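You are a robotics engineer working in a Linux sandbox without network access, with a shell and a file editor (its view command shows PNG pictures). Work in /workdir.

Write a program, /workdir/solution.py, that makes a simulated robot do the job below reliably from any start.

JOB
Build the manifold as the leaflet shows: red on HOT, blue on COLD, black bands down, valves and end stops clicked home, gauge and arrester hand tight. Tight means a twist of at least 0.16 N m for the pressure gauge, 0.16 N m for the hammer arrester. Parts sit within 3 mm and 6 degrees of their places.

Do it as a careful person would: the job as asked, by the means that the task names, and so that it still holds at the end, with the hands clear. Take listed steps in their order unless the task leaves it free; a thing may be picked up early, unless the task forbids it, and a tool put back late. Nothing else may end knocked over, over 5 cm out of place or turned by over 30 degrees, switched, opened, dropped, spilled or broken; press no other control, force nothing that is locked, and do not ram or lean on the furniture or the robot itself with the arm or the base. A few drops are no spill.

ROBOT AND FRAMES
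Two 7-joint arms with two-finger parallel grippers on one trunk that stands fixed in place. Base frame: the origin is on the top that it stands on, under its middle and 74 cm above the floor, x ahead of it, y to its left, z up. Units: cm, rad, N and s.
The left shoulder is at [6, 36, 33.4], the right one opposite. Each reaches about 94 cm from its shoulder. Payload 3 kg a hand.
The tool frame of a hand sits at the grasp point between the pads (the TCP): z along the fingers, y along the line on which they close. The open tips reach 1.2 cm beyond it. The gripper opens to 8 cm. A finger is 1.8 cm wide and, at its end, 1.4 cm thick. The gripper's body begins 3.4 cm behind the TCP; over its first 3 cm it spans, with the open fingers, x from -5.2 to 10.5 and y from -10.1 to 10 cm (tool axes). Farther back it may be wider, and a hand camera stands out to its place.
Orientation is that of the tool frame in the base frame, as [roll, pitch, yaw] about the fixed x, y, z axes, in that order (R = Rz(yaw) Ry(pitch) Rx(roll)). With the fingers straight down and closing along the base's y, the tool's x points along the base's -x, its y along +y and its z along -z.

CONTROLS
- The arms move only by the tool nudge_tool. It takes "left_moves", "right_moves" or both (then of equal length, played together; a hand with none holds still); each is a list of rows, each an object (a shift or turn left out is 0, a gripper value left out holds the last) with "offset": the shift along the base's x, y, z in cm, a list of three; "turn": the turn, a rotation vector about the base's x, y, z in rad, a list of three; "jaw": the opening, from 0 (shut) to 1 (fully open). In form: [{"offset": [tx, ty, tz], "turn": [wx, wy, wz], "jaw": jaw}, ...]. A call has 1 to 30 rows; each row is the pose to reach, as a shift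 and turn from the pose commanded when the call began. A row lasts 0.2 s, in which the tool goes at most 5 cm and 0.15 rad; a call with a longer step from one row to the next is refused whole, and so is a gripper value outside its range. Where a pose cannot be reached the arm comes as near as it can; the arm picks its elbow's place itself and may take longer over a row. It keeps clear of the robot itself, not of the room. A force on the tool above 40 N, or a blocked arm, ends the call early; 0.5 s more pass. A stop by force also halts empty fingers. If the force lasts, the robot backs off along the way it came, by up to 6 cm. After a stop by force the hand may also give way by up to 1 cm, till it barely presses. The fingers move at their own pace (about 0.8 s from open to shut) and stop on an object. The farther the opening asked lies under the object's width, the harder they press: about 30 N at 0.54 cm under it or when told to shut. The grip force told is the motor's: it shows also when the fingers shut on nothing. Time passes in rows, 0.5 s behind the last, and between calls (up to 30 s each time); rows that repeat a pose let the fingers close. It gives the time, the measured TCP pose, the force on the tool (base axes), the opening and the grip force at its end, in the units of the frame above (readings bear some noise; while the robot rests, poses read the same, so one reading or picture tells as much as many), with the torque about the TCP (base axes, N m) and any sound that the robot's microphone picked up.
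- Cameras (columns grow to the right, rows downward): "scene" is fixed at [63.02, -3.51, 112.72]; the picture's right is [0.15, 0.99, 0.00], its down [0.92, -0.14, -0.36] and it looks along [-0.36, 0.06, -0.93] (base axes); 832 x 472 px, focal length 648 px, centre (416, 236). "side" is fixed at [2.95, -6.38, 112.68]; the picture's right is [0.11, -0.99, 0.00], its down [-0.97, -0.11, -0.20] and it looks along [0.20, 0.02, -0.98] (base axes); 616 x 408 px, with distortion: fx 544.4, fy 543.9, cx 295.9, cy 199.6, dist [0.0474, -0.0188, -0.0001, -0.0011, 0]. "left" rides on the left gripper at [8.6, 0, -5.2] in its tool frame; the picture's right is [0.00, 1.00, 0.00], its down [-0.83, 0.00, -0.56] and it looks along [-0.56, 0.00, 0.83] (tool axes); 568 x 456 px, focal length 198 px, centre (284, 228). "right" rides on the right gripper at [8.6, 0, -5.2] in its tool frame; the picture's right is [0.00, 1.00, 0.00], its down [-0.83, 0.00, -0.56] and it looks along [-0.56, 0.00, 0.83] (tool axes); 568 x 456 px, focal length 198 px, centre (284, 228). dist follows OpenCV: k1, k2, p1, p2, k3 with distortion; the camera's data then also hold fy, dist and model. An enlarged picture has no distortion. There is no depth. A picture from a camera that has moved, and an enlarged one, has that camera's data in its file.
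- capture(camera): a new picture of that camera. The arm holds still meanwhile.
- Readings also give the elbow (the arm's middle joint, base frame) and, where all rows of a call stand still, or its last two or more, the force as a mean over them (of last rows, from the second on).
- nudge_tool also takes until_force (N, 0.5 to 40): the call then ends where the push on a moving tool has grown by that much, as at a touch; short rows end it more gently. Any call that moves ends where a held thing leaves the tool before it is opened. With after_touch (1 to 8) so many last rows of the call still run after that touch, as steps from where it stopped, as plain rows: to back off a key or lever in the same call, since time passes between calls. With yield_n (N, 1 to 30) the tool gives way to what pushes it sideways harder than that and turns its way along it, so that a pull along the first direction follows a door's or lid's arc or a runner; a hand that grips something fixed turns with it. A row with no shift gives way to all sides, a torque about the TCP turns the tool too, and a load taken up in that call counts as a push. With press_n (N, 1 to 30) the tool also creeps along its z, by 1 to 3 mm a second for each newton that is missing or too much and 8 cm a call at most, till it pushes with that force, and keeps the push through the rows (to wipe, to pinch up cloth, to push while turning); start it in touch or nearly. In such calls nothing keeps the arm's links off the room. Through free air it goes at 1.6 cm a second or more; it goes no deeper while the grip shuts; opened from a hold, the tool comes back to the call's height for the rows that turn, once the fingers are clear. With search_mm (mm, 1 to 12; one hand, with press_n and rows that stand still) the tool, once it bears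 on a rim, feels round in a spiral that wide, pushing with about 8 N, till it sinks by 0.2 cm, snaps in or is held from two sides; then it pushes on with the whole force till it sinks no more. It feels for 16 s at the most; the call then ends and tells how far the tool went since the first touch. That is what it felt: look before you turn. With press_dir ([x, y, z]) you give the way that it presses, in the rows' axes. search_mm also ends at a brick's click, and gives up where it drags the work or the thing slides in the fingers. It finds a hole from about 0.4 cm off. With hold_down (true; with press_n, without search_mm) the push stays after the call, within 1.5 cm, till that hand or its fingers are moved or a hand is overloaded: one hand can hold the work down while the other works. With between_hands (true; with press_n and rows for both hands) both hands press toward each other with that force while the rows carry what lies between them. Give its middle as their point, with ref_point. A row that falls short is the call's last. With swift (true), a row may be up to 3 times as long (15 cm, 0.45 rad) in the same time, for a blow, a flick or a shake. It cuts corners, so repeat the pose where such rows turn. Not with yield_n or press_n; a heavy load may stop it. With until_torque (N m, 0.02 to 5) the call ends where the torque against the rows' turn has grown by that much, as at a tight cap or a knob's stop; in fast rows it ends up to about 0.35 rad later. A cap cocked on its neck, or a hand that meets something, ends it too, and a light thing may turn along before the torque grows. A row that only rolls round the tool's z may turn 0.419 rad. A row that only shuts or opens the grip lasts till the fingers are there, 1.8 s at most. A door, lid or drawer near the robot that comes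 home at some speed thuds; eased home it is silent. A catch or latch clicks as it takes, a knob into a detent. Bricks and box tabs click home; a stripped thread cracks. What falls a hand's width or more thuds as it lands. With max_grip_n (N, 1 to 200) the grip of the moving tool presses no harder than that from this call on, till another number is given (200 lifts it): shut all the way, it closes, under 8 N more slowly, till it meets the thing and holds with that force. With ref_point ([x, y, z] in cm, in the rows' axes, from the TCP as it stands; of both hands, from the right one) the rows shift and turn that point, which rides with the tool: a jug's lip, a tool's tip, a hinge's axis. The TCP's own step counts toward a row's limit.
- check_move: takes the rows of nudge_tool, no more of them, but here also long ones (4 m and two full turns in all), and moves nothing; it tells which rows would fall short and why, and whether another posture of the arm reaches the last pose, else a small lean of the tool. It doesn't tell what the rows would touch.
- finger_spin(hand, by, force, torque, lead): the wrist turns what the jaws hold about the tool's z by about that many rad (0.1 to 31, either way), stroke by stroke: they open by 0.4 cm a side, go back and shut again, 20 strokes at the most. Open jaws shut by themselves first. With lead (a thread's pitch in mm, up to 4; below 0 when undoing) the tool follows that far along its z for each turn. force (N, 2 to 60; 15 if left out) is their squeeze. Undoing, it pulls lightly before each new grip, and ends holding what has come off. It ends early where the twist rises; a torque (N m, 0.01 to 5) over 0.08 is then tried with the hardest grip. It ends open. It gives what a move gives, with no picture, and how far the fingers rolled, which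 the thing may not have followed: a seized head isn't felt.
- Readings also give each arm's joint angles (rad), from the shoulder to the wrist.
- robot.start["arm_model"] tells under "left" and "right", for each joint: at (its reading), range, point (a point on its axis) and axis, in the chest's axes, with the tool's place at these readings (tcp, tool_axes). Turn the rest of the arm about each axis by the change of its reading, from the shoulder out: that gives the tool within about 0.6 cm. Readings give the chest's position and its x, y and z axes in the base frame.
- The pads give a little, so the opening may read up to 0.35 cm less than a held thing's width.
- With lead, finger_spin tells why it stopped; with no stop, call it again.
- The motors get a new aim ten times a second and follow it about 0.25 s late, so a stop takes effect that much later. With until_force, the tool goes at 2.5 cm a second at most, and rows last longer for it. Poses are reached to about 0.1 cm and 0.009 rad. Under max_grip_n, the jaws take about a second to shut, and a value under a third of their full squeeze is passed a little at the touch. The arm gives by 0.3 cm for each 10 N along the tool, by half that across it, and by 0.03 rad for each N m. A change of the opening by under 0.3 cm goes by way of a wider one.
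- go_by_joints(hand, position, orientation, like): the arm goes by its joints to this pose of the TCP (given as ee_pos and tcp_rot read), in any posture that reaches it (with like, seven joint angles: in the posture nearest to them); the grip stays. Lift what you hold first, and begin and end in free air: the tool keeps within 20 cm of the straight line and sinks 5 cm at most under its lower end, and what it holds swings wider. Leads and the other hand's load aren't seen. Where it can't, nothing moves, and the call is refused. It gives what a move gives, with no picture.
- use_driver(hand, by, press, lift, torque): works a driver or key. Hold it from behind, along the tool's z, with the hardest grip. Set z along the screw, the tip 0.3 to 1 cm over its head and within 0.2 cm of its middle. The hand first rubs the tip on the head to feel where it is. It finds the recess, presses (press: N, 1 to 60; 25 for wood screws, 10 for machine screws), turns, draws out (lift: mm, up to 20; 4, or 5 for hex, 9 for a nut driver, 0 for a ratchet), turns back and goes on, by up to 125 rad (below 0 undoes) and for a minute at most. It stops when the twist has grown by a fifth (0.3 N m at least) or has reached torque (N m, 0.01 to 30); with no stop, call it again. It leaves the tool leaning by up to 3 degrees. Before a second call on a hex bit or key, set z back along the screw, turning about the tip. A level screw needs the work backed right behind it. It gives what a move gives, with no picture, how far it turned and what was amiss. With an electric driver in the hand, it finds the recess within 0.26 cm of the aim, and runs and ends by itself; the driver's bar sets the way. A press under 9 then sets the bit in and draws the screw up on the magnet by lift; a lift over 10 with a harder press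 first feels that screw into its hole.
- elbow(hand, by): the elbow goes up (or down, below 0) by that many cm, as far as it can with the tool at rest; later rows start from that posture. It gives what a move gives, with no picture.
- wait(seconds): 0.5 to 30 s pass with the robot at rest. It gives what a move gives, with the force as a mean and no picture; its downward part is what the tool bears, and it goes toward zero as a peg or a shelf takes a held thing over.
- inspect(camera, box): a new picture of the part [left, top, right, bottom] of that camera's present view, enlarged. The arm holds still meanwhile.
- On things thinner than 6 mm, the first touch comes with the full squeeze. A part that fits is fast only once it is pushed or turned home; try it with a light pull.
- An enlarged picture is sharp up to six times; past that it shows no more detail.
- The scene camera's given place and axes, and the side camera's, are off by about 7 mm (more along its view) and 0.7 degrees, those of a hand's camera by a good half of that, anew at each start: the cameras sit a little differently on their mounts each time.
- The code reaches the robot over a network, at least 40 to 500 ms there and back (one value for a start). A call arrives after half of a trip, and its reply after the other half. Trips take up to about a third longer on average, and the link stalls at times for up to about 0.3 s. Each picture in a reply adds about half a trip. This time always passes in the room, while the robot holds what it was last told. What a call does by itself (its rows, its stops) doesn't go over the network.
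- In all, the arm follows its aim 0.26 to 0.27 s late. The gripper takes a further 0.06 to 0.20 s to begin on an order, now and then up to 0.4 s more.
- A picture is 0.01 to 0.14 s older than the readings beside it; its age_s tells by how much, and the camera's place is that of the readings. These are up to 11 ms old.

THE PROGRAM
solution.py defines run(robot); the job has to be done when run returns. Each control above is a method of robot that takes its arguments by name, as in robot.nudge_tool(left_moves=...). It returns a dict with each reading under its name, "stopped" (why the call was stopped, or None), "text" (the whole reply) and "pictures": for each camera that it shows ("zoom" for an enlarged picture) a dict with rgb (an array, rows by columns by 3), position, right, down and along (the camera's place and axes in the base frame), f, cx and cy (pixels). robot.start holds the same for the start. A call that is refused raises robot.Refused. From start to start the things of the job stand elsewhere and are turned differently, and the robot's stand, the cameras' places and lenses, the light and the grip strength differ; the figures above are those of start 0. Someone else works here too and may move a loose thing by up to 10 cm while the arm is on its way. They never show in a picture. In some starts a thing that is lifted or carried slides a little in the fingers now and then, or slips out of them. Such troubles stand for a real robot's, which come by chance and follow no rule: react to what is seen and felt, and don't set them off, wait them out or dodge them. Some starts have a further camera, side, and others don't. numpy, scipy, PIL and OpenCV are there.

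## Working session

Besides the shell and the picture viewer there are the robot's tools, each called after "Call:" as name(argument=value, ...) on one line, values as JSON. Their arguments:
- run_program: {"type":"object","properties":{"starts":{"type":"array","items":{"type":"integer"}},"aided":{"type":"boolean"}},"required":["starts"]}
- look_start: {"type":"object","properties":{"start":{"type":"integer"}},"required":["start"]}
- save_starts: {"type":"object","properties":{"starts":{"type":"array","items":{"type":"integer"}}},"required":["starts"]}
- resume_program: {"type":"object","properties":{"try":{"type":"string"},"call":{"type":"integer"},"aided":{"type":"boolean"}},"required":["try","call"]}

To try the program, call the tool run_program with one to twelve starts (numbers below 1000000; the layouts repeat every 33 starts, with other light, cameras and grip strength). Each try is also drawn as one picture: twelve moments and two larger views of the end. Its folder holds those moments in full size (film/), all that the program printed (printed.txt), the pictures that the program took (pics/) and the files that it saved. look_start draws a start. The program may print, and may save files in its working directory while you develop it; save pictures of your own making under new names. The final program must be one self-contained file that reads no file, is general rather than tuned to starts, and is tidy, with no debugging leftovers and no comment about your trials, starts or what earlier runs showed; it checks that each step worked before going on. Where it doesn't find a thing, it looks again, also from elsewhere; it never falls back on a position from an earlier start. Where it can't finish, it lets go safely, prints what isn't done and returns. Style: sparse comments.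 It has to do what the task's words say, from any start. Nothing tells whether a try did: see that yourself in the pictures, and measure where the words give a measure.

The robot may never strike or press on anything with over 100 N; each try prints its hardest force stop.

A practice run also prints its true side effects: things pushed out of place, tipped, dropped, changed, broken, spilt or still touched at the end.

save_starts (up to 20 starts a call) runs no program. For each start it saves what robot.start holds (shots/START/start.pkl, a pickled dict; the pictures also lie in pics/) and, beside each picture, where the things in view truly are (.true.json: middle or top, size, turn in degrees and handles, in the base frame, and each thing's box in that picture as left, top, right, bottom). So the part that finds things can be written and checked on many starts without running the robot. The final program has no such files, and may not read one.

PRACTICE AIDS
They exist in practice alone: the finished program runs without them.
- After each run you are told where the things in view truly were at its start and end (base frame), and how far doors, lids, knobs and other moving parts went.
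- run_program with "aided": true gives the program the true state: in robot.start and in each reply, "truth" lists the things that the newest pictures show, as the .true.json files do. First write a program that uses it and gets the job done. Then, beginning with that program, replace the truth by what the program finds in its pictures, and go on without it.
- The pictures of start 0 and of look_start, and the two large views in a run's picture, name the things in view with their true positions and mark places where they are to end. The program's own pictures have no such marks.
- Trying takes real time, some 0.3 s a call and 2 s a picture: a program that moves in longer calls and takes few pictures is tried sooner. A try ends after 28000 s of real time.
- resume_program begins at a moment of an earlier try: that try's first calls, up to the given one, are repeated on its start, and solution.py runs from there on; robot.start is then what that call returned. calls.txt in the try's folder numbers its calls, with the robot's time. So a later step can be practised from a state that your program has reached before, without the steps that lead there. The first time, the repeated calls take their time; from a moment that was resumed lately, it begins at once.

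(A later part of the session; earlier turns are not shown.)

```bash
cd /workdir && cat src/e_arm.py
```

```text
# ---------------------------------------------------------------- the arms


FOOT = [3.3, 4.3, 6, 9, 13, 25], [8.7, 9.7, 10.3, 9.7, 8.3, 8.0]
TRUNK = [radius * heading(np.arange(16) * np.pi / 8) + [-1.5, 0, height] for radius, height in ((3, 120), (7, 12))]
STANDOFF = 8.0
WRIST = np.array([[r * np.cos(a), y, r * np.sin(a)] for y, r in zip(range(-12, 13, 3), [4, 5] + [5.6] * 5 + [5, 4]) for a in np.arange(12) * np.pi / 6])


class Setback(Exception):
    """Something went wrong that a new look at that place and a new try may mend."""

    def __init__(self, what, place=None):
        super().__init__(what)
        self.place = place


class Stuck(Exception):
    """The job cannot be finished."""


class Arm:
    def __init__(self, robot, name):
        self.robot, self.name, self.camera = robot, name, Camera()
        self.shoulder = np.add(robot.start["chest position"], robot.start["arm_model"][name]["point"][1])
        self.side, self.neighbour = np.sign(self.shoulder[1]), self.shoulder * [1, -1, 1]
        self.rest = self.shoulder + [39, 14 * self.side, 11]
        self.held, self.heard, self.zero = None, "", np.zeros(3)
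        self.read(robot.start)

    def read(self, reply):
        self.p = np.array(reply[f"{self.name}_ee_pos"], float)
        self.R = Rot.from_euler("xyz", reply[f"{self.name}_tcp_rot"]).as_matrix()
        self.force = np.array(reply.get(f"{self.name}_mean force", reply[f"{self.name}_contact_force"]), float)
        self.moment = np.array(reply[f"{self.name}_moment"], float)
        self.width, self.stopped = reply[f"{self.name}_width"], str(reply.get("stopped") or "")
        self.joints = np.array(reply[f"{self.name}_joint angles"])
        self.heard += str(reply.get("heard", ""))

    def rows(self, poses):
        rows, last = [], np.zeros(3)
        for p, R in poses:
            short = rotvec(R @ self.R.T)
            last = min(short, short - 2 * np.pi * unit(short), key=lambda way: np.linalg.norm(way - last))
            rows.append({"offset": (p - self.p).tolist(), "turn": last.tolist()})
        return rows

    def move(self, p=None, R=None, pace=4.0, rest=0, opening=None, **options):
        """One straight leg, reckoned from the measured pose; tells whether it ran to its end."""
        p, R = self.p if p is None else p, self.R if R is None else R
        shift, roll = p - self.p, rotvec(R @ self.R.T)
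        count = int(max(np.linalg.norm(shift) / pace, np.linalg.norm(roll) / 0.14)) + 1
        if count + rest > 30:
            return (self.move(self.p + shift / 2, turn(roll / 2) @ self.R, pace, 0, opening, **options)
                    and self.move(p, R, pace, rest, opening, **options))
        shares = np.minimum(np.arange(1, count + rest + 1) / count, 1)
        rows = self.rows((self.p + share * shift, turn(share * roll) @ self.R) for share in shares)
        if opening is not None:
            rows = [dict(row, jaw=float(np.clip(opening / 8, 0, 1))) for row in rows]
        self.read(self.robot.nudge_tool(**{f"{self.name}_moves": rows}, **options))
        if self.held and (self.width < GRIPS[self.held.shape].width - 0.6 or "left the tool" in self.stopped):
            lost, self.held = self.load, None
            raise Setback(f"the {lost.shape.name} slipped out of the fingers", lost.middle)
        return not self.stopped

    def home_in(self, p, R, tolerance=0.04):
        for _ in range(6):
            self.move(p, R, pace=1.0, rest=2)
            there = np.linalg.norm(self.p - p) < tolerance and np.linalg.norm(rotvec(R @ self.R.T)) < tolerance / 5
            if there or np.linalg.norm(self.force) > 6:
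                break

    def lower(self, p, R, above, below):
        """Goes down with care, squares up that far above the pose and goes on to below it; tells whether it met nothing."""
        self.zero = self.force
        if self.move(p + UP * above, R, pace=0.5, until_force=3):
            self.home_in(p + UP * above, R)
            self.zero = self.force
            self.move(p - UP * below, R, pace=0.15, rest=2, until_force=3)
        return not self.stopped

    def press(self, force, p=None, R=None, rest=4, **options):
        self.move(p, R, rest=rest, press_n=force, press_dir=[0, 0, -1], **options)

    def unload(self):
        for _ in range(8):
            push = self.force - self.zero
            if np.linalg.norm(push) < 1.2:
                break
            self.move(self.p + np.clip(push * [0.015, 0.015, 0.025], -0.4, 0.4), rest=2)

    def is_caught(self):
        """Whether the held part stays put against a light pull."""
        self.unload()
        before = self.p
        self.move(before + UP * 0.35, pace=0.1, rest=2)
        pull, rise = (self.zero - self.force)[2], (self.p - before)[2]
        self.move(self.p - UP * 0.35, rest=2)
        return pull > 5 and rise < 0.2

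    def jaws(self, opening):
        self.move(opening=opening, rest=2)

    @property
    def load(self):
        """The held part, in the base frame."""
        return self.held.carried(self.p, self.R)

    @property
    def contortion(self):
        return max(abs(self.joints[2]), abs(self.joints[4]) / 2)

    def unwind(self):
        """Back to the elbow-up posture, with the tool where it is."""
        like = [-self.side * bearing(self.p - self.shoulder), 0, 0, 2.1, 0, 1.1, 0]
        try:
            self.read(self.robot.go_by_joints(hand=self.name, position=self.p.tolist(), orientation=Rot.from_matrix(self.R).as_euler("xyz").tolist(), like=like))
        except self.robot.Refused as refusal:
            print(f"The {self.name} arm keeps its posture: {refusal}")

    def can_follow(self, poses):
        return f"{self.name} hand would fall short" not in self.robot.check_move(**{f"{self.name}_moves": self.rows(poses)})

    def look(self, point=None, half=None):
        """A picture from the hand; with a point, enlarged to that far around it."""
        eye, axes = self.camera.place(self.p, self.R)
        if point is None:
            picture = self.robot.capture(camera=self.name)["pictures"][self.name]
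        else:
            whole = self.robot.start["pictures"][self.name]
            size, local = np.array(whole["rgb"].shape[1::-1]), (point - eye) @ axes
            span = size / size[1] * np.clip(1.15 * half * whole["f"] / local[2], size[1] / 12, size[1] / 2 - 1)
            centre = np.clip(size / 2 + whole["f"] * local[:2] / local[2], span, size - span)
            corners = np.r_[centre - span, centre + span].astype(int).tolist()
            picture = self.robot.inspect(camera=self.name, box=corners)["pictures"]["zoom"]
        return View(self.camera, self.p, self.R, self.width, picture)

    def wrist(self, p, R):
        """Where the wrist joint lies, and the way from it to the hand's axis."""
        along = R[..., 2]
        out = unit((p - 20.7 * along - self.shoulder) * [1, 1, 0])
        out = unit(out - (out * along).sum(-1, keepdims=True) * along)
        return p - 20.7 * along - 8.8 * out, out

    def posture(self, p, R):
        """The wrist's distance from the shoulder, the hand's roll from the middle of its range, and the arm's bearing."""
        centre, out = self.wrist(p, R)
        roll = np.arctan2(-(out * R[..., 1]).sum(-1), -(out * R[..., 0]).sum(-1))
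        return np.linalg.norm(centre - self.shoulder, axis=-1), wrap(roll + self.side * np.pi / 4), bearing(centre - self.shoulder)

    def wrist_room(self, bench, p, R):
        centre, out = self.wrist(p, R)
        return bench.room(WRIST, centre, frame(R[:, :, 2], out), wide=True)

    def margin(self, points, p, R):
        """For each tool pose, how far points that ride with the tool stay from the zones kept free round the arms' feet."""
        offset = p - np.where(p[:, 1:2] * self.side > 0, self.shoulder, self.neighbour) * [1, 1, 0]
        margins, near = np.full(len(p), 9.0), np.linalg.norm(offset[:, :2], axis=1) < 28
        x, y, z = np.moveaxis(ride(points, offset[near], R[near]), -1, 0)
        margins[near] = (np.hypot(x, y) - np.interp(z, *FOOT)).min(1)
        return margins

    def strain(self, p, R):
        """Zero in an easy posture, infinite out of reach."""
        distance, roll, towards = self.posture(p, R)
        centre, out = self.wrist(p, R)
        dip = (np.arccos(np.minimum((distance ** 2 + 475) / (78.6 * distance), 1)) + 0.21
               - np.arcsin((centre[..., 2] - self.shoulder[2]) / distance))
        bend = np.cos(dip) * (heading(towards) * out).sum(-1) - np.sin(dip) * out[..., 2]
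        nearest = np.minimum(distance, np.linalg.norm(centre - STANDOFF * R[..., 2] - self.shoulder, axis=-1) + 0.5)
        apart = np.linalg.norm((p - 20.7 * R[..., 2] - self.neighbour)[..., :2], axis=-1)
        limits = [(np.abs(roll), 2.1, 2.7), (-nearest, -25.5, -22), (distance, 62, 71), (-self.side * p[..., 1], 0, 24), (-bend, 0.1, 0.5),
                  (-apart, -23, -17)]
        return 0.1 * np.abs(roll) + sum(np.where(value < most, 2 * ramp(value, easy, most), np.inf) for value, easy, most in limits)

    def outside(self, p, R, radius):
        """The point, pushed away from the arm's own foot till it is that far off and the elbow is not shut."""
        steps = p + np.outer(np.arange(0, 30, 0.5), unit((p - self.shoulder) * [1, 1, 0]))
        return steps[np.argmax((np.linalg.norm((steps - self.shoulder)[:, :2], axis=1) >= radius) & (self.posture(steps, R)[0] > 22.3))]

    def route(self, p, R, bench):
        """Legs up, across as low as is safe, and down; the wrist rolls the way that it can."""
        ends = (self.p, self.R), (p, R)
        (_, roll0, bearing0), (_, roll1, bearing1) = (self.posture(*end) for end in ends)
        yaw, expected = bearing(self.R[:, 1]) - np.pi / 2, roll1 - roll0 + wrap(bearing1 - bearing0)
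        half_turn = (expected + wrap(bearing(R[:, 1]) - bearing(self.R[:, 1]) - expected)) / 2
        halfway = tool(yaw + half_turn, np.arcsin((self.R[2, 0] + R[2, 0]) / 2))
        points = np.concatenate([hand_points(self.width), *self.held.hulls()]) if self.held else hand_points(0.0, 4.0, 8.0)
        for height in np.arange(8.0, 44.0, 2.0):
            up, over = ((self.outside(np.r_[q[:2], max(q[2], height)], Q, 17), Q) for q, Q in ends)
            nearest = min(np.linalg.norm((q - self.shoulder)[:2]) for q, _ in (up, over))
            middle = self.outside((up[0] + over[0]) / 2, halfway, min(nearest + 8, 30))
            legs = [up, (middle, halfway), over]
            passed = [(a + t * (b - a), turn(t * rotvec(B @ A.T)) @ A) for (a, A), (b, B) in zip(legs, legs[1:]) for t in np.linspace(0, 1, 20)]
            passed = [np.array(poses) for poses in zip(*passed)]
            if min(bench.room(points, *passed, wide=True).min(), self.wrist_room(bench, *passed).min()) > 1.5 and self.margin(points, *passed).min() > 0.3:
                break
        if abs(half_turn) < 0.7 and np.linalg.norm(middle - (up[0] + over[0]) / 2) < 1:
            del legs[1]
        return legs + [(p, R)]

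    def follow(self, legs, opening=None):
        for p, R in legs:
            last = p is legs[-1][0]
            if last or np.linalg.norm(p - self.p) > 0.6 or np.linalg.norm(rotvec(R @ self.R.T)) > 0.03:
                if not self.move(p, R, rest=2 * last, opening=opening if last else None):
                    raise Setback(f"the {self.name} arm was stopped on its way: {self.stopped}", self.p)
        if np.linalg.norm(p - self.p) > 1.0 or np.linalg.norm(rotvec(R @ self.R.T)) > 0.08:
            raise Setback(f"the {self.name} arm fell short")


@cache
def hand_skin():
    """Points over the gripper with its fingers shut, and the side on which each moves as they open."""
    rows = []
    for k, corners in enumerate(hand_boxes(0.0)):
        low, high = corners.min(0), corners.max(0)
        step = 0.7 if k < 4 else 1.5 if k < 7 else 2.5
        grid = np.array(every(*(np.linspace(a, b, int((b - a) / step) + 2) for a, b in zip(low, high)))).T
        grid = grid[(np.isclose(grid, low) | np.isclose(grid, high)).any(1)]
        rows.append(np.c_[grid, np.full(len(grid), np.sign(high[1] + low[1]) * (k < 4))])
    return np.concatenate(rows)


def hand_points(*widths):
    skin = hand_skin()
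    return np.concatenate([skin[skin[:, 3] == 0, :3]] + [(skin[:, :3] + np.outer(skin[:, 3], [0, w / 2, 0]))[skin[:, 3] != 0] for w in widths])


def ride(points, p, R):
    return np.float32(points) @ np.float32(R).transpose(0, 2, 1) + np.float32(p)[:, None]


class Bench:
    """How high things stand over each place of the table."""
    LOW, CELL, SIZE = np.array([-20, -76]), 0.25, (480, 608)

    def __init__(self, hulls):
        self.bare = np.zeros(self.SIZE, np.float32)
        for hull in sorted(hulls, key=lambda hull: hull[:, 2].max()):
            corners = np.rint(((hull[:, :2] - self.LOW) / self.CELL - 0.5) * 8)[:, ::-1]
            cv2.fillConvexPoly(self.bare, cv2.convexHull(corners.astype(np.int32)), float(hull[:, 2].max()), shift=3)
        self.tight, self.wide = self.grown(0.3), self.grown(1.3)

    def grown(self, margin):
        return cv2.dilate(self.bare, np.uint8(ring(0, margin + 0.06, self.CELL) > 0))

    def height(self, image, points):
        cells = ((points[..., :2] - np.float32(self.LOW)) / self.CELL).astype(int)
        return image[cells[..., 0].clip(0, image.shape[0] - 1), cells[..., 1].clip(0, image.shape[1] - 1)]

    def room(self, points, p, R, wide=False):
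        """For each tool pose, the least gap under points that ride with the tool."""
        world = ride(points, p, R)
        return (world[..., 2] - self.height(self.wide if wide else self.tight, world)).min(1)
```

```bash
cd /workdir && cat src/f_plan.py
```

```text
# ---------------------------------------------------------------- choosing grasps


@dataclass(frozen=True)
class Grip:
    """How a shape is held: the tool's height on it, the stretch fit for the pads, its width there,
    the tilt that it rights itself from, and the height of a shoulder that the pads must stay over."""
    height: float
    stretch: tuple
    width: float
    tilt: float = 0.0
    shoulder: float = -9.0


GRIPS = {GAUGE: Grip(4.3, (3.1, 5.3), 4.95), ARRESTER: Grip(7.5, (2.6, 9.2), 2.75), VALVE: Grip(5.4, (4.2, 5.75), 2.36, 0.08, 4.15),
         RISER: Grip(5.9, (0.1, 7.7), 1.25), STOP: Grip(1.75, (0.3, 2.3), 2.25, 0.33)}
YAWS, LEANS = np.arange(72) * np.pi / 36, np.arange(-7, 8) * 0.15
DIRECT, STAND_UP, SHIFT = range(3)
SPARE, FIRM = 1.3, 0.5


@dataclass(eq=False)
class Grasp:
    cost: float
    arm: Arm
    part: Part
    p: np.ndarray
    R: np.ndarray
    opening: float


def sweep_costs(arm, bench, p, R, widths):
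    """Infinite where the hand cannot go in along its fingers to these poses, and dearer where it is a close thing."""
    cost, points = arm.strain(p, R), hand_points(*widths)
    for back in (0, 0.7, 1.5, 3, 5, STANDOFF, 12):
        free = np.isfinite(cost)
        there = (p - back * R[:, :, 2])[free], R[free]
        cost[free] += np.where(np.minimum(bench.room(points, *there), arm.wrist_room(bench, *there)) > 0.12, 0, np.inf)
    free = np.isfinite(cost)
    margin = arm.margin(points, p[free], R[free])
    cost[free] += 1.5 * ramp(-bench.room(points, p[free], R[free], wide=True), -0.6, 1.0)
    cost[free] += np.where(margin > -0.4, 8 * ramp(-margin, -0.3, 0.4), np.inf)
    return cost


def viewpoints(arm, target, bench, eyes, count):
    """Tool poses that look down on the target, each from as new a side as can be; eyes gathers the camera's places."""
    x, y, z, yaw, lean = every(np.arange(-16, 17, 4), np.arange(-16, 17, 4), [24, 28], YAWS[::4], [0, 0.45])
    p, R = target * [1, 1, 0] + np.stack([x, y, z], -1), tool(yaw, lean)
    eye = p + R @ LENS_PLACE
    sight = np.einsum("ni,nij->nj", unit(target - eye), R @ LENS_AXES)
    cost = 4 * arm.strain(p, R) + 9 * ramp(-p[:, 0], -20, -10) + 8 * np.hypot(sight[:, 0], sight[:, 1] + 0.3) + 0.1 * np.linalg.norm(target - eye, axis=1)
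    points, order = hand_points(8.0)[::3], np.argsort(cost)[:500]
    p, R, eye, cost = p[order], R[order], eye[order], cost[order]
    cost[(np.minimum(bench.room(points, p, R, wide=True), arm.margin(points, p, R)) < 2) | (arm.wrist_room(bench, p, R) < 2)] = np.inf
    for _ in range(count):
        crowding = sum(np.exp(-((eye - other) ** 2).sum(1) / 200) for other in eyes)
        k = np.argmin(cost + 5 * crowding + 0.15 * np.linalg.norm(rotvec(R @ arm.R.T), axis=1))
        if np.isfinite(cost[k]):
            eyes.append(eye[k])
            yield p[k], R[k]


def upright_lean(axis):
    """The tool's lean at which a part with this axis (in the tool's frame) stands upright."""
    return np.arctan2(axis[..., 0], -axis[..., 2])


def seat_costs(arm, goal, bench):
    """What it costs to put a part in its place, by the tool's lean and its yaw from the goal's x axis."""
    lean, yaw = every(LEANS, YAWS)
    grip, R = GRIPS[goal.shape], tool(yaw + bearing(goal.R[:, 0]), lean)
    cost = sweep_costs(arm, bench, np.tile(goal.at(grip.height), (len(R), 1)), R, [grip.width + SPARE])
    cost += np.where(lean > 0, 2, 5) * np.abs(lean) + 4 * (goal.shape in THREADED) * (lean != 0)
    return with_leeway(cost.reshape(len(LEANS), -1), goal.shape)


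def with_leeway(cost, shape):
    """The cost by yaw, with room to either side, and for a thread room to turn it clockwise."""
    return np.max([np.roll(cost, k, -1) for k in range(-1, 7 if shape in THREADED else 2)], 0)


def pad_contact(grip, foot, axis):
    """How long a stretch of the part lies between the pads, from its foot and axis in the tool's frame."""
    ends = (np.array([[-0.8, -0.7], [0.8, 1.1]]) - foot[..., None, ::2]) / (axis[..., None, ::2] + 1e-9)
    return np.minimum(ends.max(-2).min(-1), grip.stretch[1]) - np.maximum(ends.min(-2).max(-1), grip.stretch[0])


def hand_choices(arm, part, plain):
    """Yaws and leans of the tool, shifts of the part from the middle of the pads, and heights on it that are worth a try."""
    axis, out = part.R[:, 2], (part.p - arm.shoulder) * [1, 1, 0]
    height = GRIPS[part.shape].height
    if abs(axis[2]) < 0.9:
        leans = np.arange(-12, 22) / 20
        if plain:
            return every(bearing(axis) + [0, np.pi], leans, [0, -0.3, -0.6], 0, [0, 0.35], height)
        heights = [height, height - 1.5, height - 3] if part.shape in (RISER, ARRESTER) else height
        return every(bearing(axis) + np.add.outer([0, np.pi], [0, -0.2, 0.2]), leans, np.arange(-3, 3) / 4, [0, -0.6, 0.6, -1.2, 1.2, -2.2, 2.2],
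                     [0, 0.35, 0.7, 1.0], heights)
    if axis[2] < 0:
        height = 3.9 if part.shape is GAUGE else 0.8
    if plain:
        return every(YAWS, LEANS[4:], 0, 0, [0, 0.35], height)
    if np.linalg.norm(out) < 14:
        return every(bearing(out) + np.arange(-7, 8) / 8, np.arange(17, 27) / 25, np.arange(-4, 3) / 4, np.arange(-4, 5) * 0.55, np.arange(6) / 4, height)
    return every(YAWS, LEANS[4:], [0, -0.5, 0.5], [0, -1.2, 1.2, -2.2, 2.2], [0, 0.35, 0.7], height)


def grasps(arm, part, bench, seating, plain=True, worst=SHIFT):
    """The arm's grasps of a part, roughly the cheapest first."""
    grip, axis = GRIPS[part.shape], part.R[:, 2]
    if not np.isfinite(arm.strain(part.p + UP * 10, tool(YAWS[::6]))).any() and arm.side * part.p[1] < 0:
        return
    yaw, lean, x, y, z, height = hand_choices(arm, part, plain)
    R, centre = tool(yaw, lean), np.stack([x, y, z], -1)
    held_axis = axis @ R
    if axis[2] > -0.9:
        height = np.maximum(height, grip.shoulder + 1.2 * np.abs(held_axis[:, 2]) + 0.9 * np.abs(held_axis[:, 0]))
    height = height[:, None]
    p = part.p + axis * height - np.einsum("nij,nj->ni", R, centre)
    opening = grip.width + SPARE + 2 * np.abs(y)
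    contact = pad_contact(grip, centre - held_axis * height, held_axis)
    low, high, r = part.shape.stack[:, :3].T
    rear = (z[:, None] + held_axis[:, 2:] * (np.r_[low, high] - height) - np.sqrt(1.0001 - held_axis[:, 2:] ** 2) * np.r_[r, r]).min(1)

    upright = upright_lean(held_axis)
    row = np.rint((upright + 0.045 * np.sign(upright) - LEANS[0]) / 0.15).astype(int)
    handle = bearing(np.einsum("nij,nj->ni", tool(0 * yaw, upright), part.R[:, 0] @ R))
    padded = np.pad(seating, ((1, 1), (0, 0)), constant_values=np.inf)
    row, column = (row + 1).clip(0, len(padded) - 1), np.rint(-handle / YAWS[1]).astype(int) % len(YAWS)
    seat_cost = padded[row, column] if part.shape is VALVE else padded.min(1)[row]

    standing = upright - np.clip(upright, -grip.tilt, grip.tilt)
    corners = np.array([[0.9, 1.2], [-0.9, 1.2], [10.8, -3.4], [-5.3, -3.4]])
    depth = (np.cos(standing)[:, None] * corners[:, 1] - np.sin(standing)[:, None] * corners[:, 0]).max(1)
    stands = (np.abs(standing) < 1.0) & ((p - part.p) @ axis > depth + 0.2)
    kind = np.where(np.isfinite(seat_cost) & (contact > FIRM + 0.25), DIRECT, np.where(stands, STAND_UP, SHIFT))
    cost = np.where(kind == DIRECT, seat_cost, 8 * kind + 2 * np.abs(standing)) + np.abs(lean)
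    cost += 3 * np.abs(y) + np.abs(x) + 1.5 * z + 4 * ramp(-contact, -1.4, -0.3) + 15 * np.abs(held_axis[:, 1])

    order = np.flatnonzero((kind <= worst) & (contact > 0.35) & (rear > -3.2) & (opening <= 8.1) & np.isfinite(arm.strain(p, R)))
    corners = np.concatenate(hand_boxes(grip.width))
    order = order[(bench.room(corners, p[order], R[order]) > 0.12) & (arm.margin(corners, p[order], R[order]) > -0.4)]
    order = order[np.argsort(cost[order] + arm.strain(p[order], R[order]) + 8 * ramp(-arm.margin(corners, p[order], R[order]), -0.3, 0.4))]
    for start in range(0, len(order), 300):
        batch = order[start:start + 300]
        for wide in np.unique(opening[batch]):
            some = batch[opening[batch] == wide]
            cost[some] += sweep_costs(arm, bench, p[some], R[some], np.arange(wide, grip.width - 0.1, -SPARE))
        for k in batch[np.argsort(cost[batch])]:
            if np.isfinite(cost[k]):
                yield Grasp(cost[k], arm, part, p[k], R[k], opening[k])


def resting_places(arm, bench, board):
    """Tool poses that set the held part down in the open, upright if it can be, and how the part then rests."""
    held, grip = arm.held, GRIPS[arm.held.shape]
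    openness = sum(ndi.distance_transform_edt(np.isclose(bench.bare, level), bench.CELL) for level in (0, MAT_TOP))
    to_things = ndi.distance_transform_edt(bench.bare < 2, bench.CELL)
    spots = board.at(plane(TABLE[0] + 4, TABLE[-1] - 3, 2.0, 0.0).reshape(-1, 3))
    spots = spots[(np.linalg.norm((spots - arm.shoulder)[:, :2], axis=1) > 17) & (bench.height(openness, spots) > held.shape.radius + 0.8)]
    spots[:, 2] = bench.height(bench.bare, spots)
    standing = upright_lean(held.R[:, 2])
    for goal in (0.0, np.copysign(np.pi / 2, standing)):
        slack = max(grip.tilt, 0.3 * bool(goal))
        leans = np.unique([standing - goal - np.clip(standing - goal, -s, s) for s in np.linspace(0, slack, 4)])
        leans = leans[np.abs(leans) < 1.1]
        if not len(leans):
            continue
        k, yaw, lean = every(np.arange(len(spots)), YAWS[::3], leans)
        R, octant = tool(yaw, lean) @ swing(held.R[:, 2], unit(held.R[:, 2] * [1, 0, 1])), yaw // (np.pi / 4)
        p = spots[k] - R @ (held.middle if goal else held.p)
        p[:, 2] = spots[k, 2] - (R[:len(leans), 2] @ np.concatenate(held.hulls()).T).min(1)[np.arange(len(k)) % len(leans)]
        covered = spots[k] + np.linspace(-0.5, 0.5, 5)[:, None, None] * heading(yaw) * held.shape.length * bool(goal)
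        edge = bench.height(openness, covered).min(0)
        cost = (3 * np.abs(standing - goal - lean) + 0.02 * np.linalg.norm(p - arm.p, axis=1) - spots[k, 2]
                - 0.3 * np.minimum(bench.height(to_things, spots[k]), 10) - 0.3 * np.minimum(edge, 5))
        order = np.flatnonzero((edge > held.shape.radius + 0.8) & np.isfinite(arm.strain(p, R)))
        order = order[bench.room(np.concatenate(hand_boxes(grip.width)), p[order], R[order]) > 0.12]
        order = order[np.argsort(cost[order] + arm.strain(p[order], R[order]))]
        order = order[np.sort(np.unique(8 * k[order] + octant[order], return_index=True)[1])]
        for batch in np.array_split(order, len(order) // 50 + 1):
            cost[batch] += sweep_costs(arm, bench, p[batch], R[batch], [grip.width, grip.width + SPARE])
            batch = batch[np.argsort(cost[batch])]
            for n in batch[np.sort(np.unique(octant[batch], return_index=True)[1])]:
                if np.isfinite(cost[n]):
                    part = held.carried(p[n], R[n])
                    axis = unit(part.R[:, 2] * [1, 1, 0]) if goal else UP
                    foot = spots[k[n]] + (UP * held.shape.radius - axis * held.shape.length / 2) * bool(goal)
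                    yield p[n], R[n], replace(part, p=foot, R=swing(part.R[:, 2], axis) @ part.R)
```

```bash
cd /workdir && sed -n 1,300p src/g_job.py
```

```text
# ---------------------------------------------------------------- the job

# The height of each part's foot when it is home, and how deep it has then gone in.
HOME = {GAUGE: (7.1, 1.1), ARRESTER: (7.1, 1.1), VALVE: (7.68, 2.2), RISER: (11.85, 1.83), STOP: (17.85, 1.8)}
PUSH = {VALVE: 32, RISER: 8, STOP: 22}
TWIST, HOVER = 0.27, 2.0
ZONES = [(-22, -18), (-8, -30), (10, -26), (17, -3), (13, 32), (-6, 33)]


@dataclass(eq=False)
class Seat:
    """A place in the manifold, and the part that sits there."""
    name: str
    goal: Part
    below: "Seat" = None
    part: Part = None
    fast: bool = False

    def takes(self, part):
        return part.shape is self.goal.shape and part.colour == self.goal.colour

    def aim(self):
        """The goal, moved over the mouth of the part below as that really stands."""
        if not (self.below and self.below.part):
            return self.goal
        return self.goal.shifted((self.below.part.top - self.goal.p) * [1, 1, 0])

    def gap(self, part):
        """How far the part's foot is over its home."""
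        return part.p[2] - self.goal.p[2]

    def error(self):
        """How far the part is off its place sideways or turned; 1 is the most that is allowed."""
        offset = self.part.top - self.goal.top if self.below else self.part.middle - self.goal.middle
        return max(np.hypot(*offset[:2]) / 0.3, np.linalg.norm(rotvec(self.part.R @ self.goal.R.T)) / np.radians(6))


def leaflet_steps(board):
    """The seats in the leaflet's order. The valves' handles point away from the HOT side."""
    def seat(shape, x, y, colour=None, below=None):
        goal = Part(shape, board.at([x, y, HOME[shape][0]]), turn(UP * (board.yaw + np.pi)), colour)
        number = "" if shape in THREADED else f" {round(2 - y / 7)}"
        return Seat(f"{shape.name}{number} on {'HOT' if x == HOT else 'COLD'}", goal, below)

    outlets = [(x, y, colour) for x, colour in ((HOT, RED), (COLD, BLUE)) for y in STUBS[2::-1, 1]]
    valves = [seat(VALVE, *outlet) for outlet in outlets]
    risers = [seat(RISER, *outlet, valve) for outlet, valve in zip(outlets, valves)]
    stops = [seat(STOP, x, y, None, riser) for (x, y, _), riser in zip(outlets, risers)]
    return [[seat(GAUGE, COLD, PORT_Y), seat(ARRESTER, HOT, PORT_Y)], valves[:3], valves[3:], risers[:3], risers[3:], stops]


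class Job:
    def __init__(self, robot):
        self.robot, self.arms = robot, [Arm(robot, "left"), Arm(robot, "right")]
        self.arm, self.board, self.ground = self.arms[0], None, None
        self.fixed, self.barred = [box([-20, -76, 0], [100, 76, 25])], None
        self.steps, self.loose, self.eyes, self.tried, self.doubt = [], [], [], [], None

    @property
    def seats(self):
        return [seat for step in self.steps for seat in step]

    def things(self, without=()):
        return [part for part in self.loose + [seat.part for seat in self.seats if seat.part] if part not in without]

    def bench(self, without=(), extra=()):
        return Bench(TRUNK + self.fixed + all_hulls(self.things(without) + list(extra)))

    def seat_bench(self, seat):
        return self.bench([other.part for other in self.seats if np.linalg.norm((other.goal.p - seat.goal.p)[:2]) < 1])

    def occluders(self, part):
        near = [other for other in self.things([part]) + self.board.fittings() if np.linalg.norm((other.middle - part.middle)[:2]) < 20]
        return all_hulls([other for other in near if other.shape is not STUB or other.p[2] + STUB.length > part.middle[2] + 1], 0.1)

    # -------- getting about

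    def park(self, arm):
        away = np.linalg.norm(arm.p - arm.rest) > 3
        if away:
            arm.follow(arm.route(arm.rest, tool(0.0), self.bench()))
        if arm.contortion > (0.4 if away else 1.0):
            arm.unwind()

    def use(self, arm):
        self.arm = arm
        self.park(self.arms[arm is self.arms[0]])
        if arm.contortion > 1.0:
            self.park(arm)

    def go(self, p, R, opening=None):
        self.arm.follow(self.arm.route(p, R, self.bench()), opening)

    def can_reach(self, p, R, back):
        """Whether the arm can go to this pose by way of a point that far behind it."""
        return self.arm.can_follow(self.arm.route(p + back, R, self.bench()) + [(p, R)])

    def let_go(self, opening=None):
        arm = self.arm
        arm.held = None
        arm.jaws(opening or arm.width + SPARE)
        arm.move(arm.p - STANDOFF * arm.R[:, 2], pace=2.0)

    # -------- looking

    def look_at(self, target, half, count):
        """Views from several sides, by the hand in use unless the place is on the other one's side."""
        self.use(self.arm if -self.arm.side * target[1] < 12 else self.arms[self.arm is self.arms[0]])
        views = []
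        for p, R in viewpoints(self.arm, target, self.bench(), self.eyes, count + 2):
            if self.can_reach(p, R, 0):
                self.go(p, R, 8.0)
                views.append(self.arm.look(target, half))
            if len(views) == count:
                break
        self.eyes = self.eyes[-16:]
        return views

    def find_jig(self):
        """Finds the board, calibrates both cameras on it, and returns the views taken."""
        for arm in self.arms:
            self.park(arm)
        for arm, x in product(self.arms, (36, 48)):
            self.use(arm)
            self.go(np.array([x, 0.0, 32]), tool(-0.3 * arm.side), 8.0)
            views = [arm.look()]
            arm.camera.wood = np.median(chroma(views[0].rgb[60:260, 140:420]).reshape(-1, 2), 0)
            board = find_board(views[0])
            if board:
                self.fixed = [box([-20, -76, 0], [100, 76, 12]), board.at(box([22, -60, 0], [60, 60, 25]))]
                views += self.stub_views(arm, board) + self.stub_views(self.arms[arm is self.arms[0]], board)
                if calibrate(views[1:], board):
                    views[0].settle()
                    self.board, self.steps = board, leaflet_steps(board)
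                    return views
        raise Stuck("the board was not found")

    def stub_views(self, arm, board):
        self.use(arm)
        views = []
        for roll, aside, z, lean in ((0.8, 6, 22, 0), (2.1, -6, 21, 0), (-0.3, 0, 16, 0), (-0.8, 0, 20, 0.5), (-2.1, 6, 22, 0)):
            yaw = bearing(board.p - arm.shoulder) + arm.side * (roll - np.pi / 4)
            self.go(board.p + (1.5 + 8 * lean) * heading(yaw) + aside * heading(yaw + np.pi / 2) + UP * z, tool(yaw, lean), 8.0)
            views.append(arm.look())
        return views

    def survey(self, views=()):
        """Looks over the whole table for the leaflet and the loose parts."""
        board, views = self.board, list(views)
        for zone in sorted((board.at([*zone, 3]) for zone in ZONES), key=lambda zone: -self.arm.side * zone[1]):
            views += self.look_at(zone, 19, 2)
        if not self.ground:
            furniture = find_leaflet(views, board) + [board.at(hull) for hull in TRAY]
            woodwork = [board.at(hull) for hull in (MAT, *WOODWORK)]
            self.fixed = furniture + woodwork + all_hulls(board.fittings())
            self.ground, self.barred = Bench(woodwork), Bench(furniture + TRUNK)
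        self.search(views, board.p, 60)

    def search(self, views, centre, radius):
        """Finds anew the loose parts within that far of the centre."""
        self.loose = [part for part in self.loose if np.linalg.norm((part.middle - centre)[:2]) > radius]
        search = Search(views, self.board.hulls() + all_hulls(self.things(), 0.2), self.ground)
        table = self.board.at(TABLE + np.sign(TABLE) * [8, 3, 0])
        seeds = search.seeds(np.maximum(centre - radius - 3, table.min(0)), np.minimum(centre + radius + 3, table.max(0)))
        seeds = [seed for seed in seeds if np.linalg.norm((seed - centre)[:2]) < radius + 3 and self.barred.height(self.barred.bare, seed) < 3.5
                 and all(np.linalg.norm((seed - arm.shoulder)[:2]) > 8.5 for arm in self.arms)]
        for part in search.parts(seeds, {seat.goal.shape for seat in self.seats if not seat.part}):
            if part.gaps(self.ground)[0] < 1.0 and all(np.linalg.norm(part.middle - other.middle) > 1.5 for other in self.things()):
                self.loose.append(grounded(part))

    def missing(self):
        empty = [seat for seat in self.seats if not seat.part]
        return [seat for seat in empty if sum(seat.takes(part) for part in self.loose) < sum(seat.takes(other.goal) for other in empty)]

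    def look_again(self, seat):
        """Backs away from the place where something went wrong and finds out how things stand there."""
        place, self.doubt = self.doubt, None
        self.let_go(min(self.arm.width + 2.5, 8))
        if np.linalg.norm((place - seat.goal.p)[:2]) < 4:
            self.inspect([seat])
        if not seat.part:
            place = np.r_[place[:2], 2]
            self.search(self.look_at(place, 15, 3), place, 14)
            if self.missing():
                self.survey()

    def confirm(self, part, views):
        """The part's pose from close by."""
        others = self.occluders(part)
        give = (0.5, 0.5, 0.03, 0.015, 0.015, 0.015) if part.standing else (0.5, 0.5, 0.2, 0.1, 0.1, 0.2)
        fit = refine(part, views, others, self.ground, give, reach=0.5)
        if fit.match < 0.45 or np.linalg.norm(fit.middle - part.middle) > 0.6:
            raise Setback(f"the {part.shape.name} is not where it was", part.middle)
        if part.shape in (RISER, STOP) and part in self.loose and np.diff(likeness([fit, fit.reversed()], views, others)[1]) > 0.35:
            self.loose[self.loose.index(part)] = fit.reversed()
            raise Setback(f"the {part.shape.name} is the other way round")
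        return true_handle(fit, views, others, self.ground)

    def check_hold(self):
        """Measures how the part sits in the fingers, since it may have slid down."""
        arm, part = self.arm, self.arm.load
        view, others = arm.look(part.middle - UP * 0.5, part.shape.length / 2 + 1.7), self.occluders(part)
        axes = frame(arm.R @ (arm.R[2] * [1, 0, 1]), np.cross(arm.R[:, 1], UP))
        fits = [refine(part.shifted(-slide * axes[:, 2]), [view], others, self.ground, (0.08, 0.03, 0.3, 0.005, 0.05, 0.005), axes)
                for slide in (0, 0.6, 1.2, 1.8)]
        agreement, contrast = likeness(fits, [view], others)
        scores = [fit.match - np.abs((fit.middle - part.middle) @ axes) @ [2, 0, 0.1] for fit in fits] + agreement + 0.3 * contrast
        fit = fits[np.argmax(scores)]
        if fit.match > 0.4:
            arm.held = true_handle(fit, [view], others, self.ground).within(arm.p, arm.R)
        return fit.match > 0.4

    def track(self, views, pairs=()):
        """Follows the board, which slides easily, by its bare stubs and by pairs of expected and seen points."""
        arm, pairs = self.arm, list(pairs)
        stubs = [seat.goal.at(STUB_TOP - seat.goal.p[2]) for seat in self.seats if seat.goal.shape is VALVE and not seat.part]
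        hulls = all_hulls(self.things() + ([arm.load] if arm.held else []), 0.5)
        for view in views:
            hidden = view.cover([hull for hull in hulls if hull[:, 2].max() > STUB_TOP]).view(np.uint8)
            found = [(stub, stub_centre(view, stub, 0.8)) for stub in stubs if not sample(hidden, view.project(stub))]
            pairs += [(stub, view.onto(uv, STUB_TOP)) for stub, uv in found if uv is not None]
        if not pairs:
            return
        expected, seen = np.array(pairs).transpose(1, 0, 2) - self.board.p

        def misfit(x):
            return np.r_[np.ravel((expected @ turn(UP * x[2]).T - seen)[:, :2] + x[:2]), 0.2 * x[:2], 4 * x[2]]

        x = least_squares(misfit, np.r_[np.median(seen - expected, 0)[:2], 0], loss="soft_l1", f_scale=0.04).x
        R = turn(UP * x[2])
        p = self.board.p + np.r_[x[:2], 0] - R @ self.board.p
        for seat in self.seats:
            seat.goal, seat.part = seat.goal.carried(p, R), seat.part and seat.part.carried(p, R)

    def inspect(self, seats):
        """Measures what sits in these seats."""
        middle = np.mean([seat.goal.middle for seat in seats], 0)
        views = self.look_at(middle, 4 + max(np.linalg.norm(seat.goal.p - middle) for seat in seats), 3)
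        self.track(views)
        fits = {}
        for seat in seats:
            aim, others = seat.aim(), self.occluders(seat.part or seat.aim())
            fit = replace(aim, match=0.0)
            for shift in (*np.outer([0, 0.7, 1.4], UP), *0.7 * heading(YAWS[::12]), *1.4 * heading(YAWS[::8])):
                if fit.match < 0.7:
                    other = refine(aim.shifted(shift), views, others, self.ground, (0.2, 0.2, 0.5, 0.05, 0.05, 0.01))
                    fit = max(fit, other, key=lambda fit: fit.match - 0.08 * np.linalg.norm(fit.p - aim.p))
            fits[seat] = true_handle(dress(fit, views), views, others, self.ground) if fit.match > 0.4 else None
        valves = [(seat.goal.at(1.5), fit.at(1.5)) for seat, fit in fits.items() if fit and seat.fast and fit.shape is VALVE]
        if len(valves) > 2:
            self.track([], valves)
        for seat, fit in fits.items():
            seat.part, seat.fast = fit, seat.fast and fit is not None and seat.gap(fit) < 0.35

    # -------- handling

    def seatings(self, seat):
        bench = self.seat_bench(seat)
        return {arm: seat_costs(arm, seat.goal, bench) for arm in self.arms}

    def options(self, parts, seatings, benches):
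        """Grasps of these parts by either arm, the cheapest first; awkward ones only once the plain ones are used up."""
        def ranked(part, arm, plain):
            for grasp in grasps(arm, part, benches[part], seatings[arm], plain):
                failed = [other for other in self.tried if other.arm is arm and np.linalg.norm(other.part.middle - part.middle) < 1.0]
                if not any(np.linalg.norm(other.p - grasp.p) < 0.8 and np.linalg.norm(other.R - grasp.R) < 0.3 for other in failed):
                    yield replace(grasp, cost=grasp.cost + len(failed) + 0.3 * (arm is not self.arm))

        def both(plain):
            return [ranked(part, arm, plain) for part in parts for arm in self.arms]

        for grasp in merge(*both(True), key=lambda grasp: grasp.cost):
            if grasp.cost > 7:
                break
            yield grasp
        yield from merge(*both(True), *both(False), key=lambda grasp: grasp.cost)

    def choose(self, parts, seat):
        for grasp in islice(self.options(parts, self.seatings(seat), {part: self.bench([part]) for part in parts}), 40):
            self.use(grasp.arm)
            if abs(self.arm.width - grasp.opening) > 0.4:
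                self.arm.jaws(grasp.opening)
            if self.can_reach(grasp.p, grasp.R, -STANDOFF * grasp.R[:, 2]):
                return grasp
            self.tried.append(grasp)
        return None

    def take_hold(self, grasp):
        """Looks, goes in along the fingers, looks once more and grips."""
        arm, part, grip = grasp.arm, grasp.part, GRIPS[grasp.part.shape]
        hold, half = part.within(grasp.p, grasp.R), part.shape.length / 2 + 1.5
        self.tried.append(grasp)
        self.go(grasp.p - STANDOFF * grasp.R[:, 2], grasp.R, grasp.opening)
        views = [arm.look(part.middle, half)]
        p, R = self.confirm(part, views).tool_for(hold)
        arm.move(p - 0.8 * STANDOFF * R[:, 2], R, rest=1)
        if arm.move(p, R, pace=0.5, rest=2, until_force=4):
            arm.home_in(p, R, 0.1)
        if np.linalg.norm(arm.p - p) > 0.7:
            raise Setback(f"the hand did not get to the {part.shape.name}", part.middle)
```

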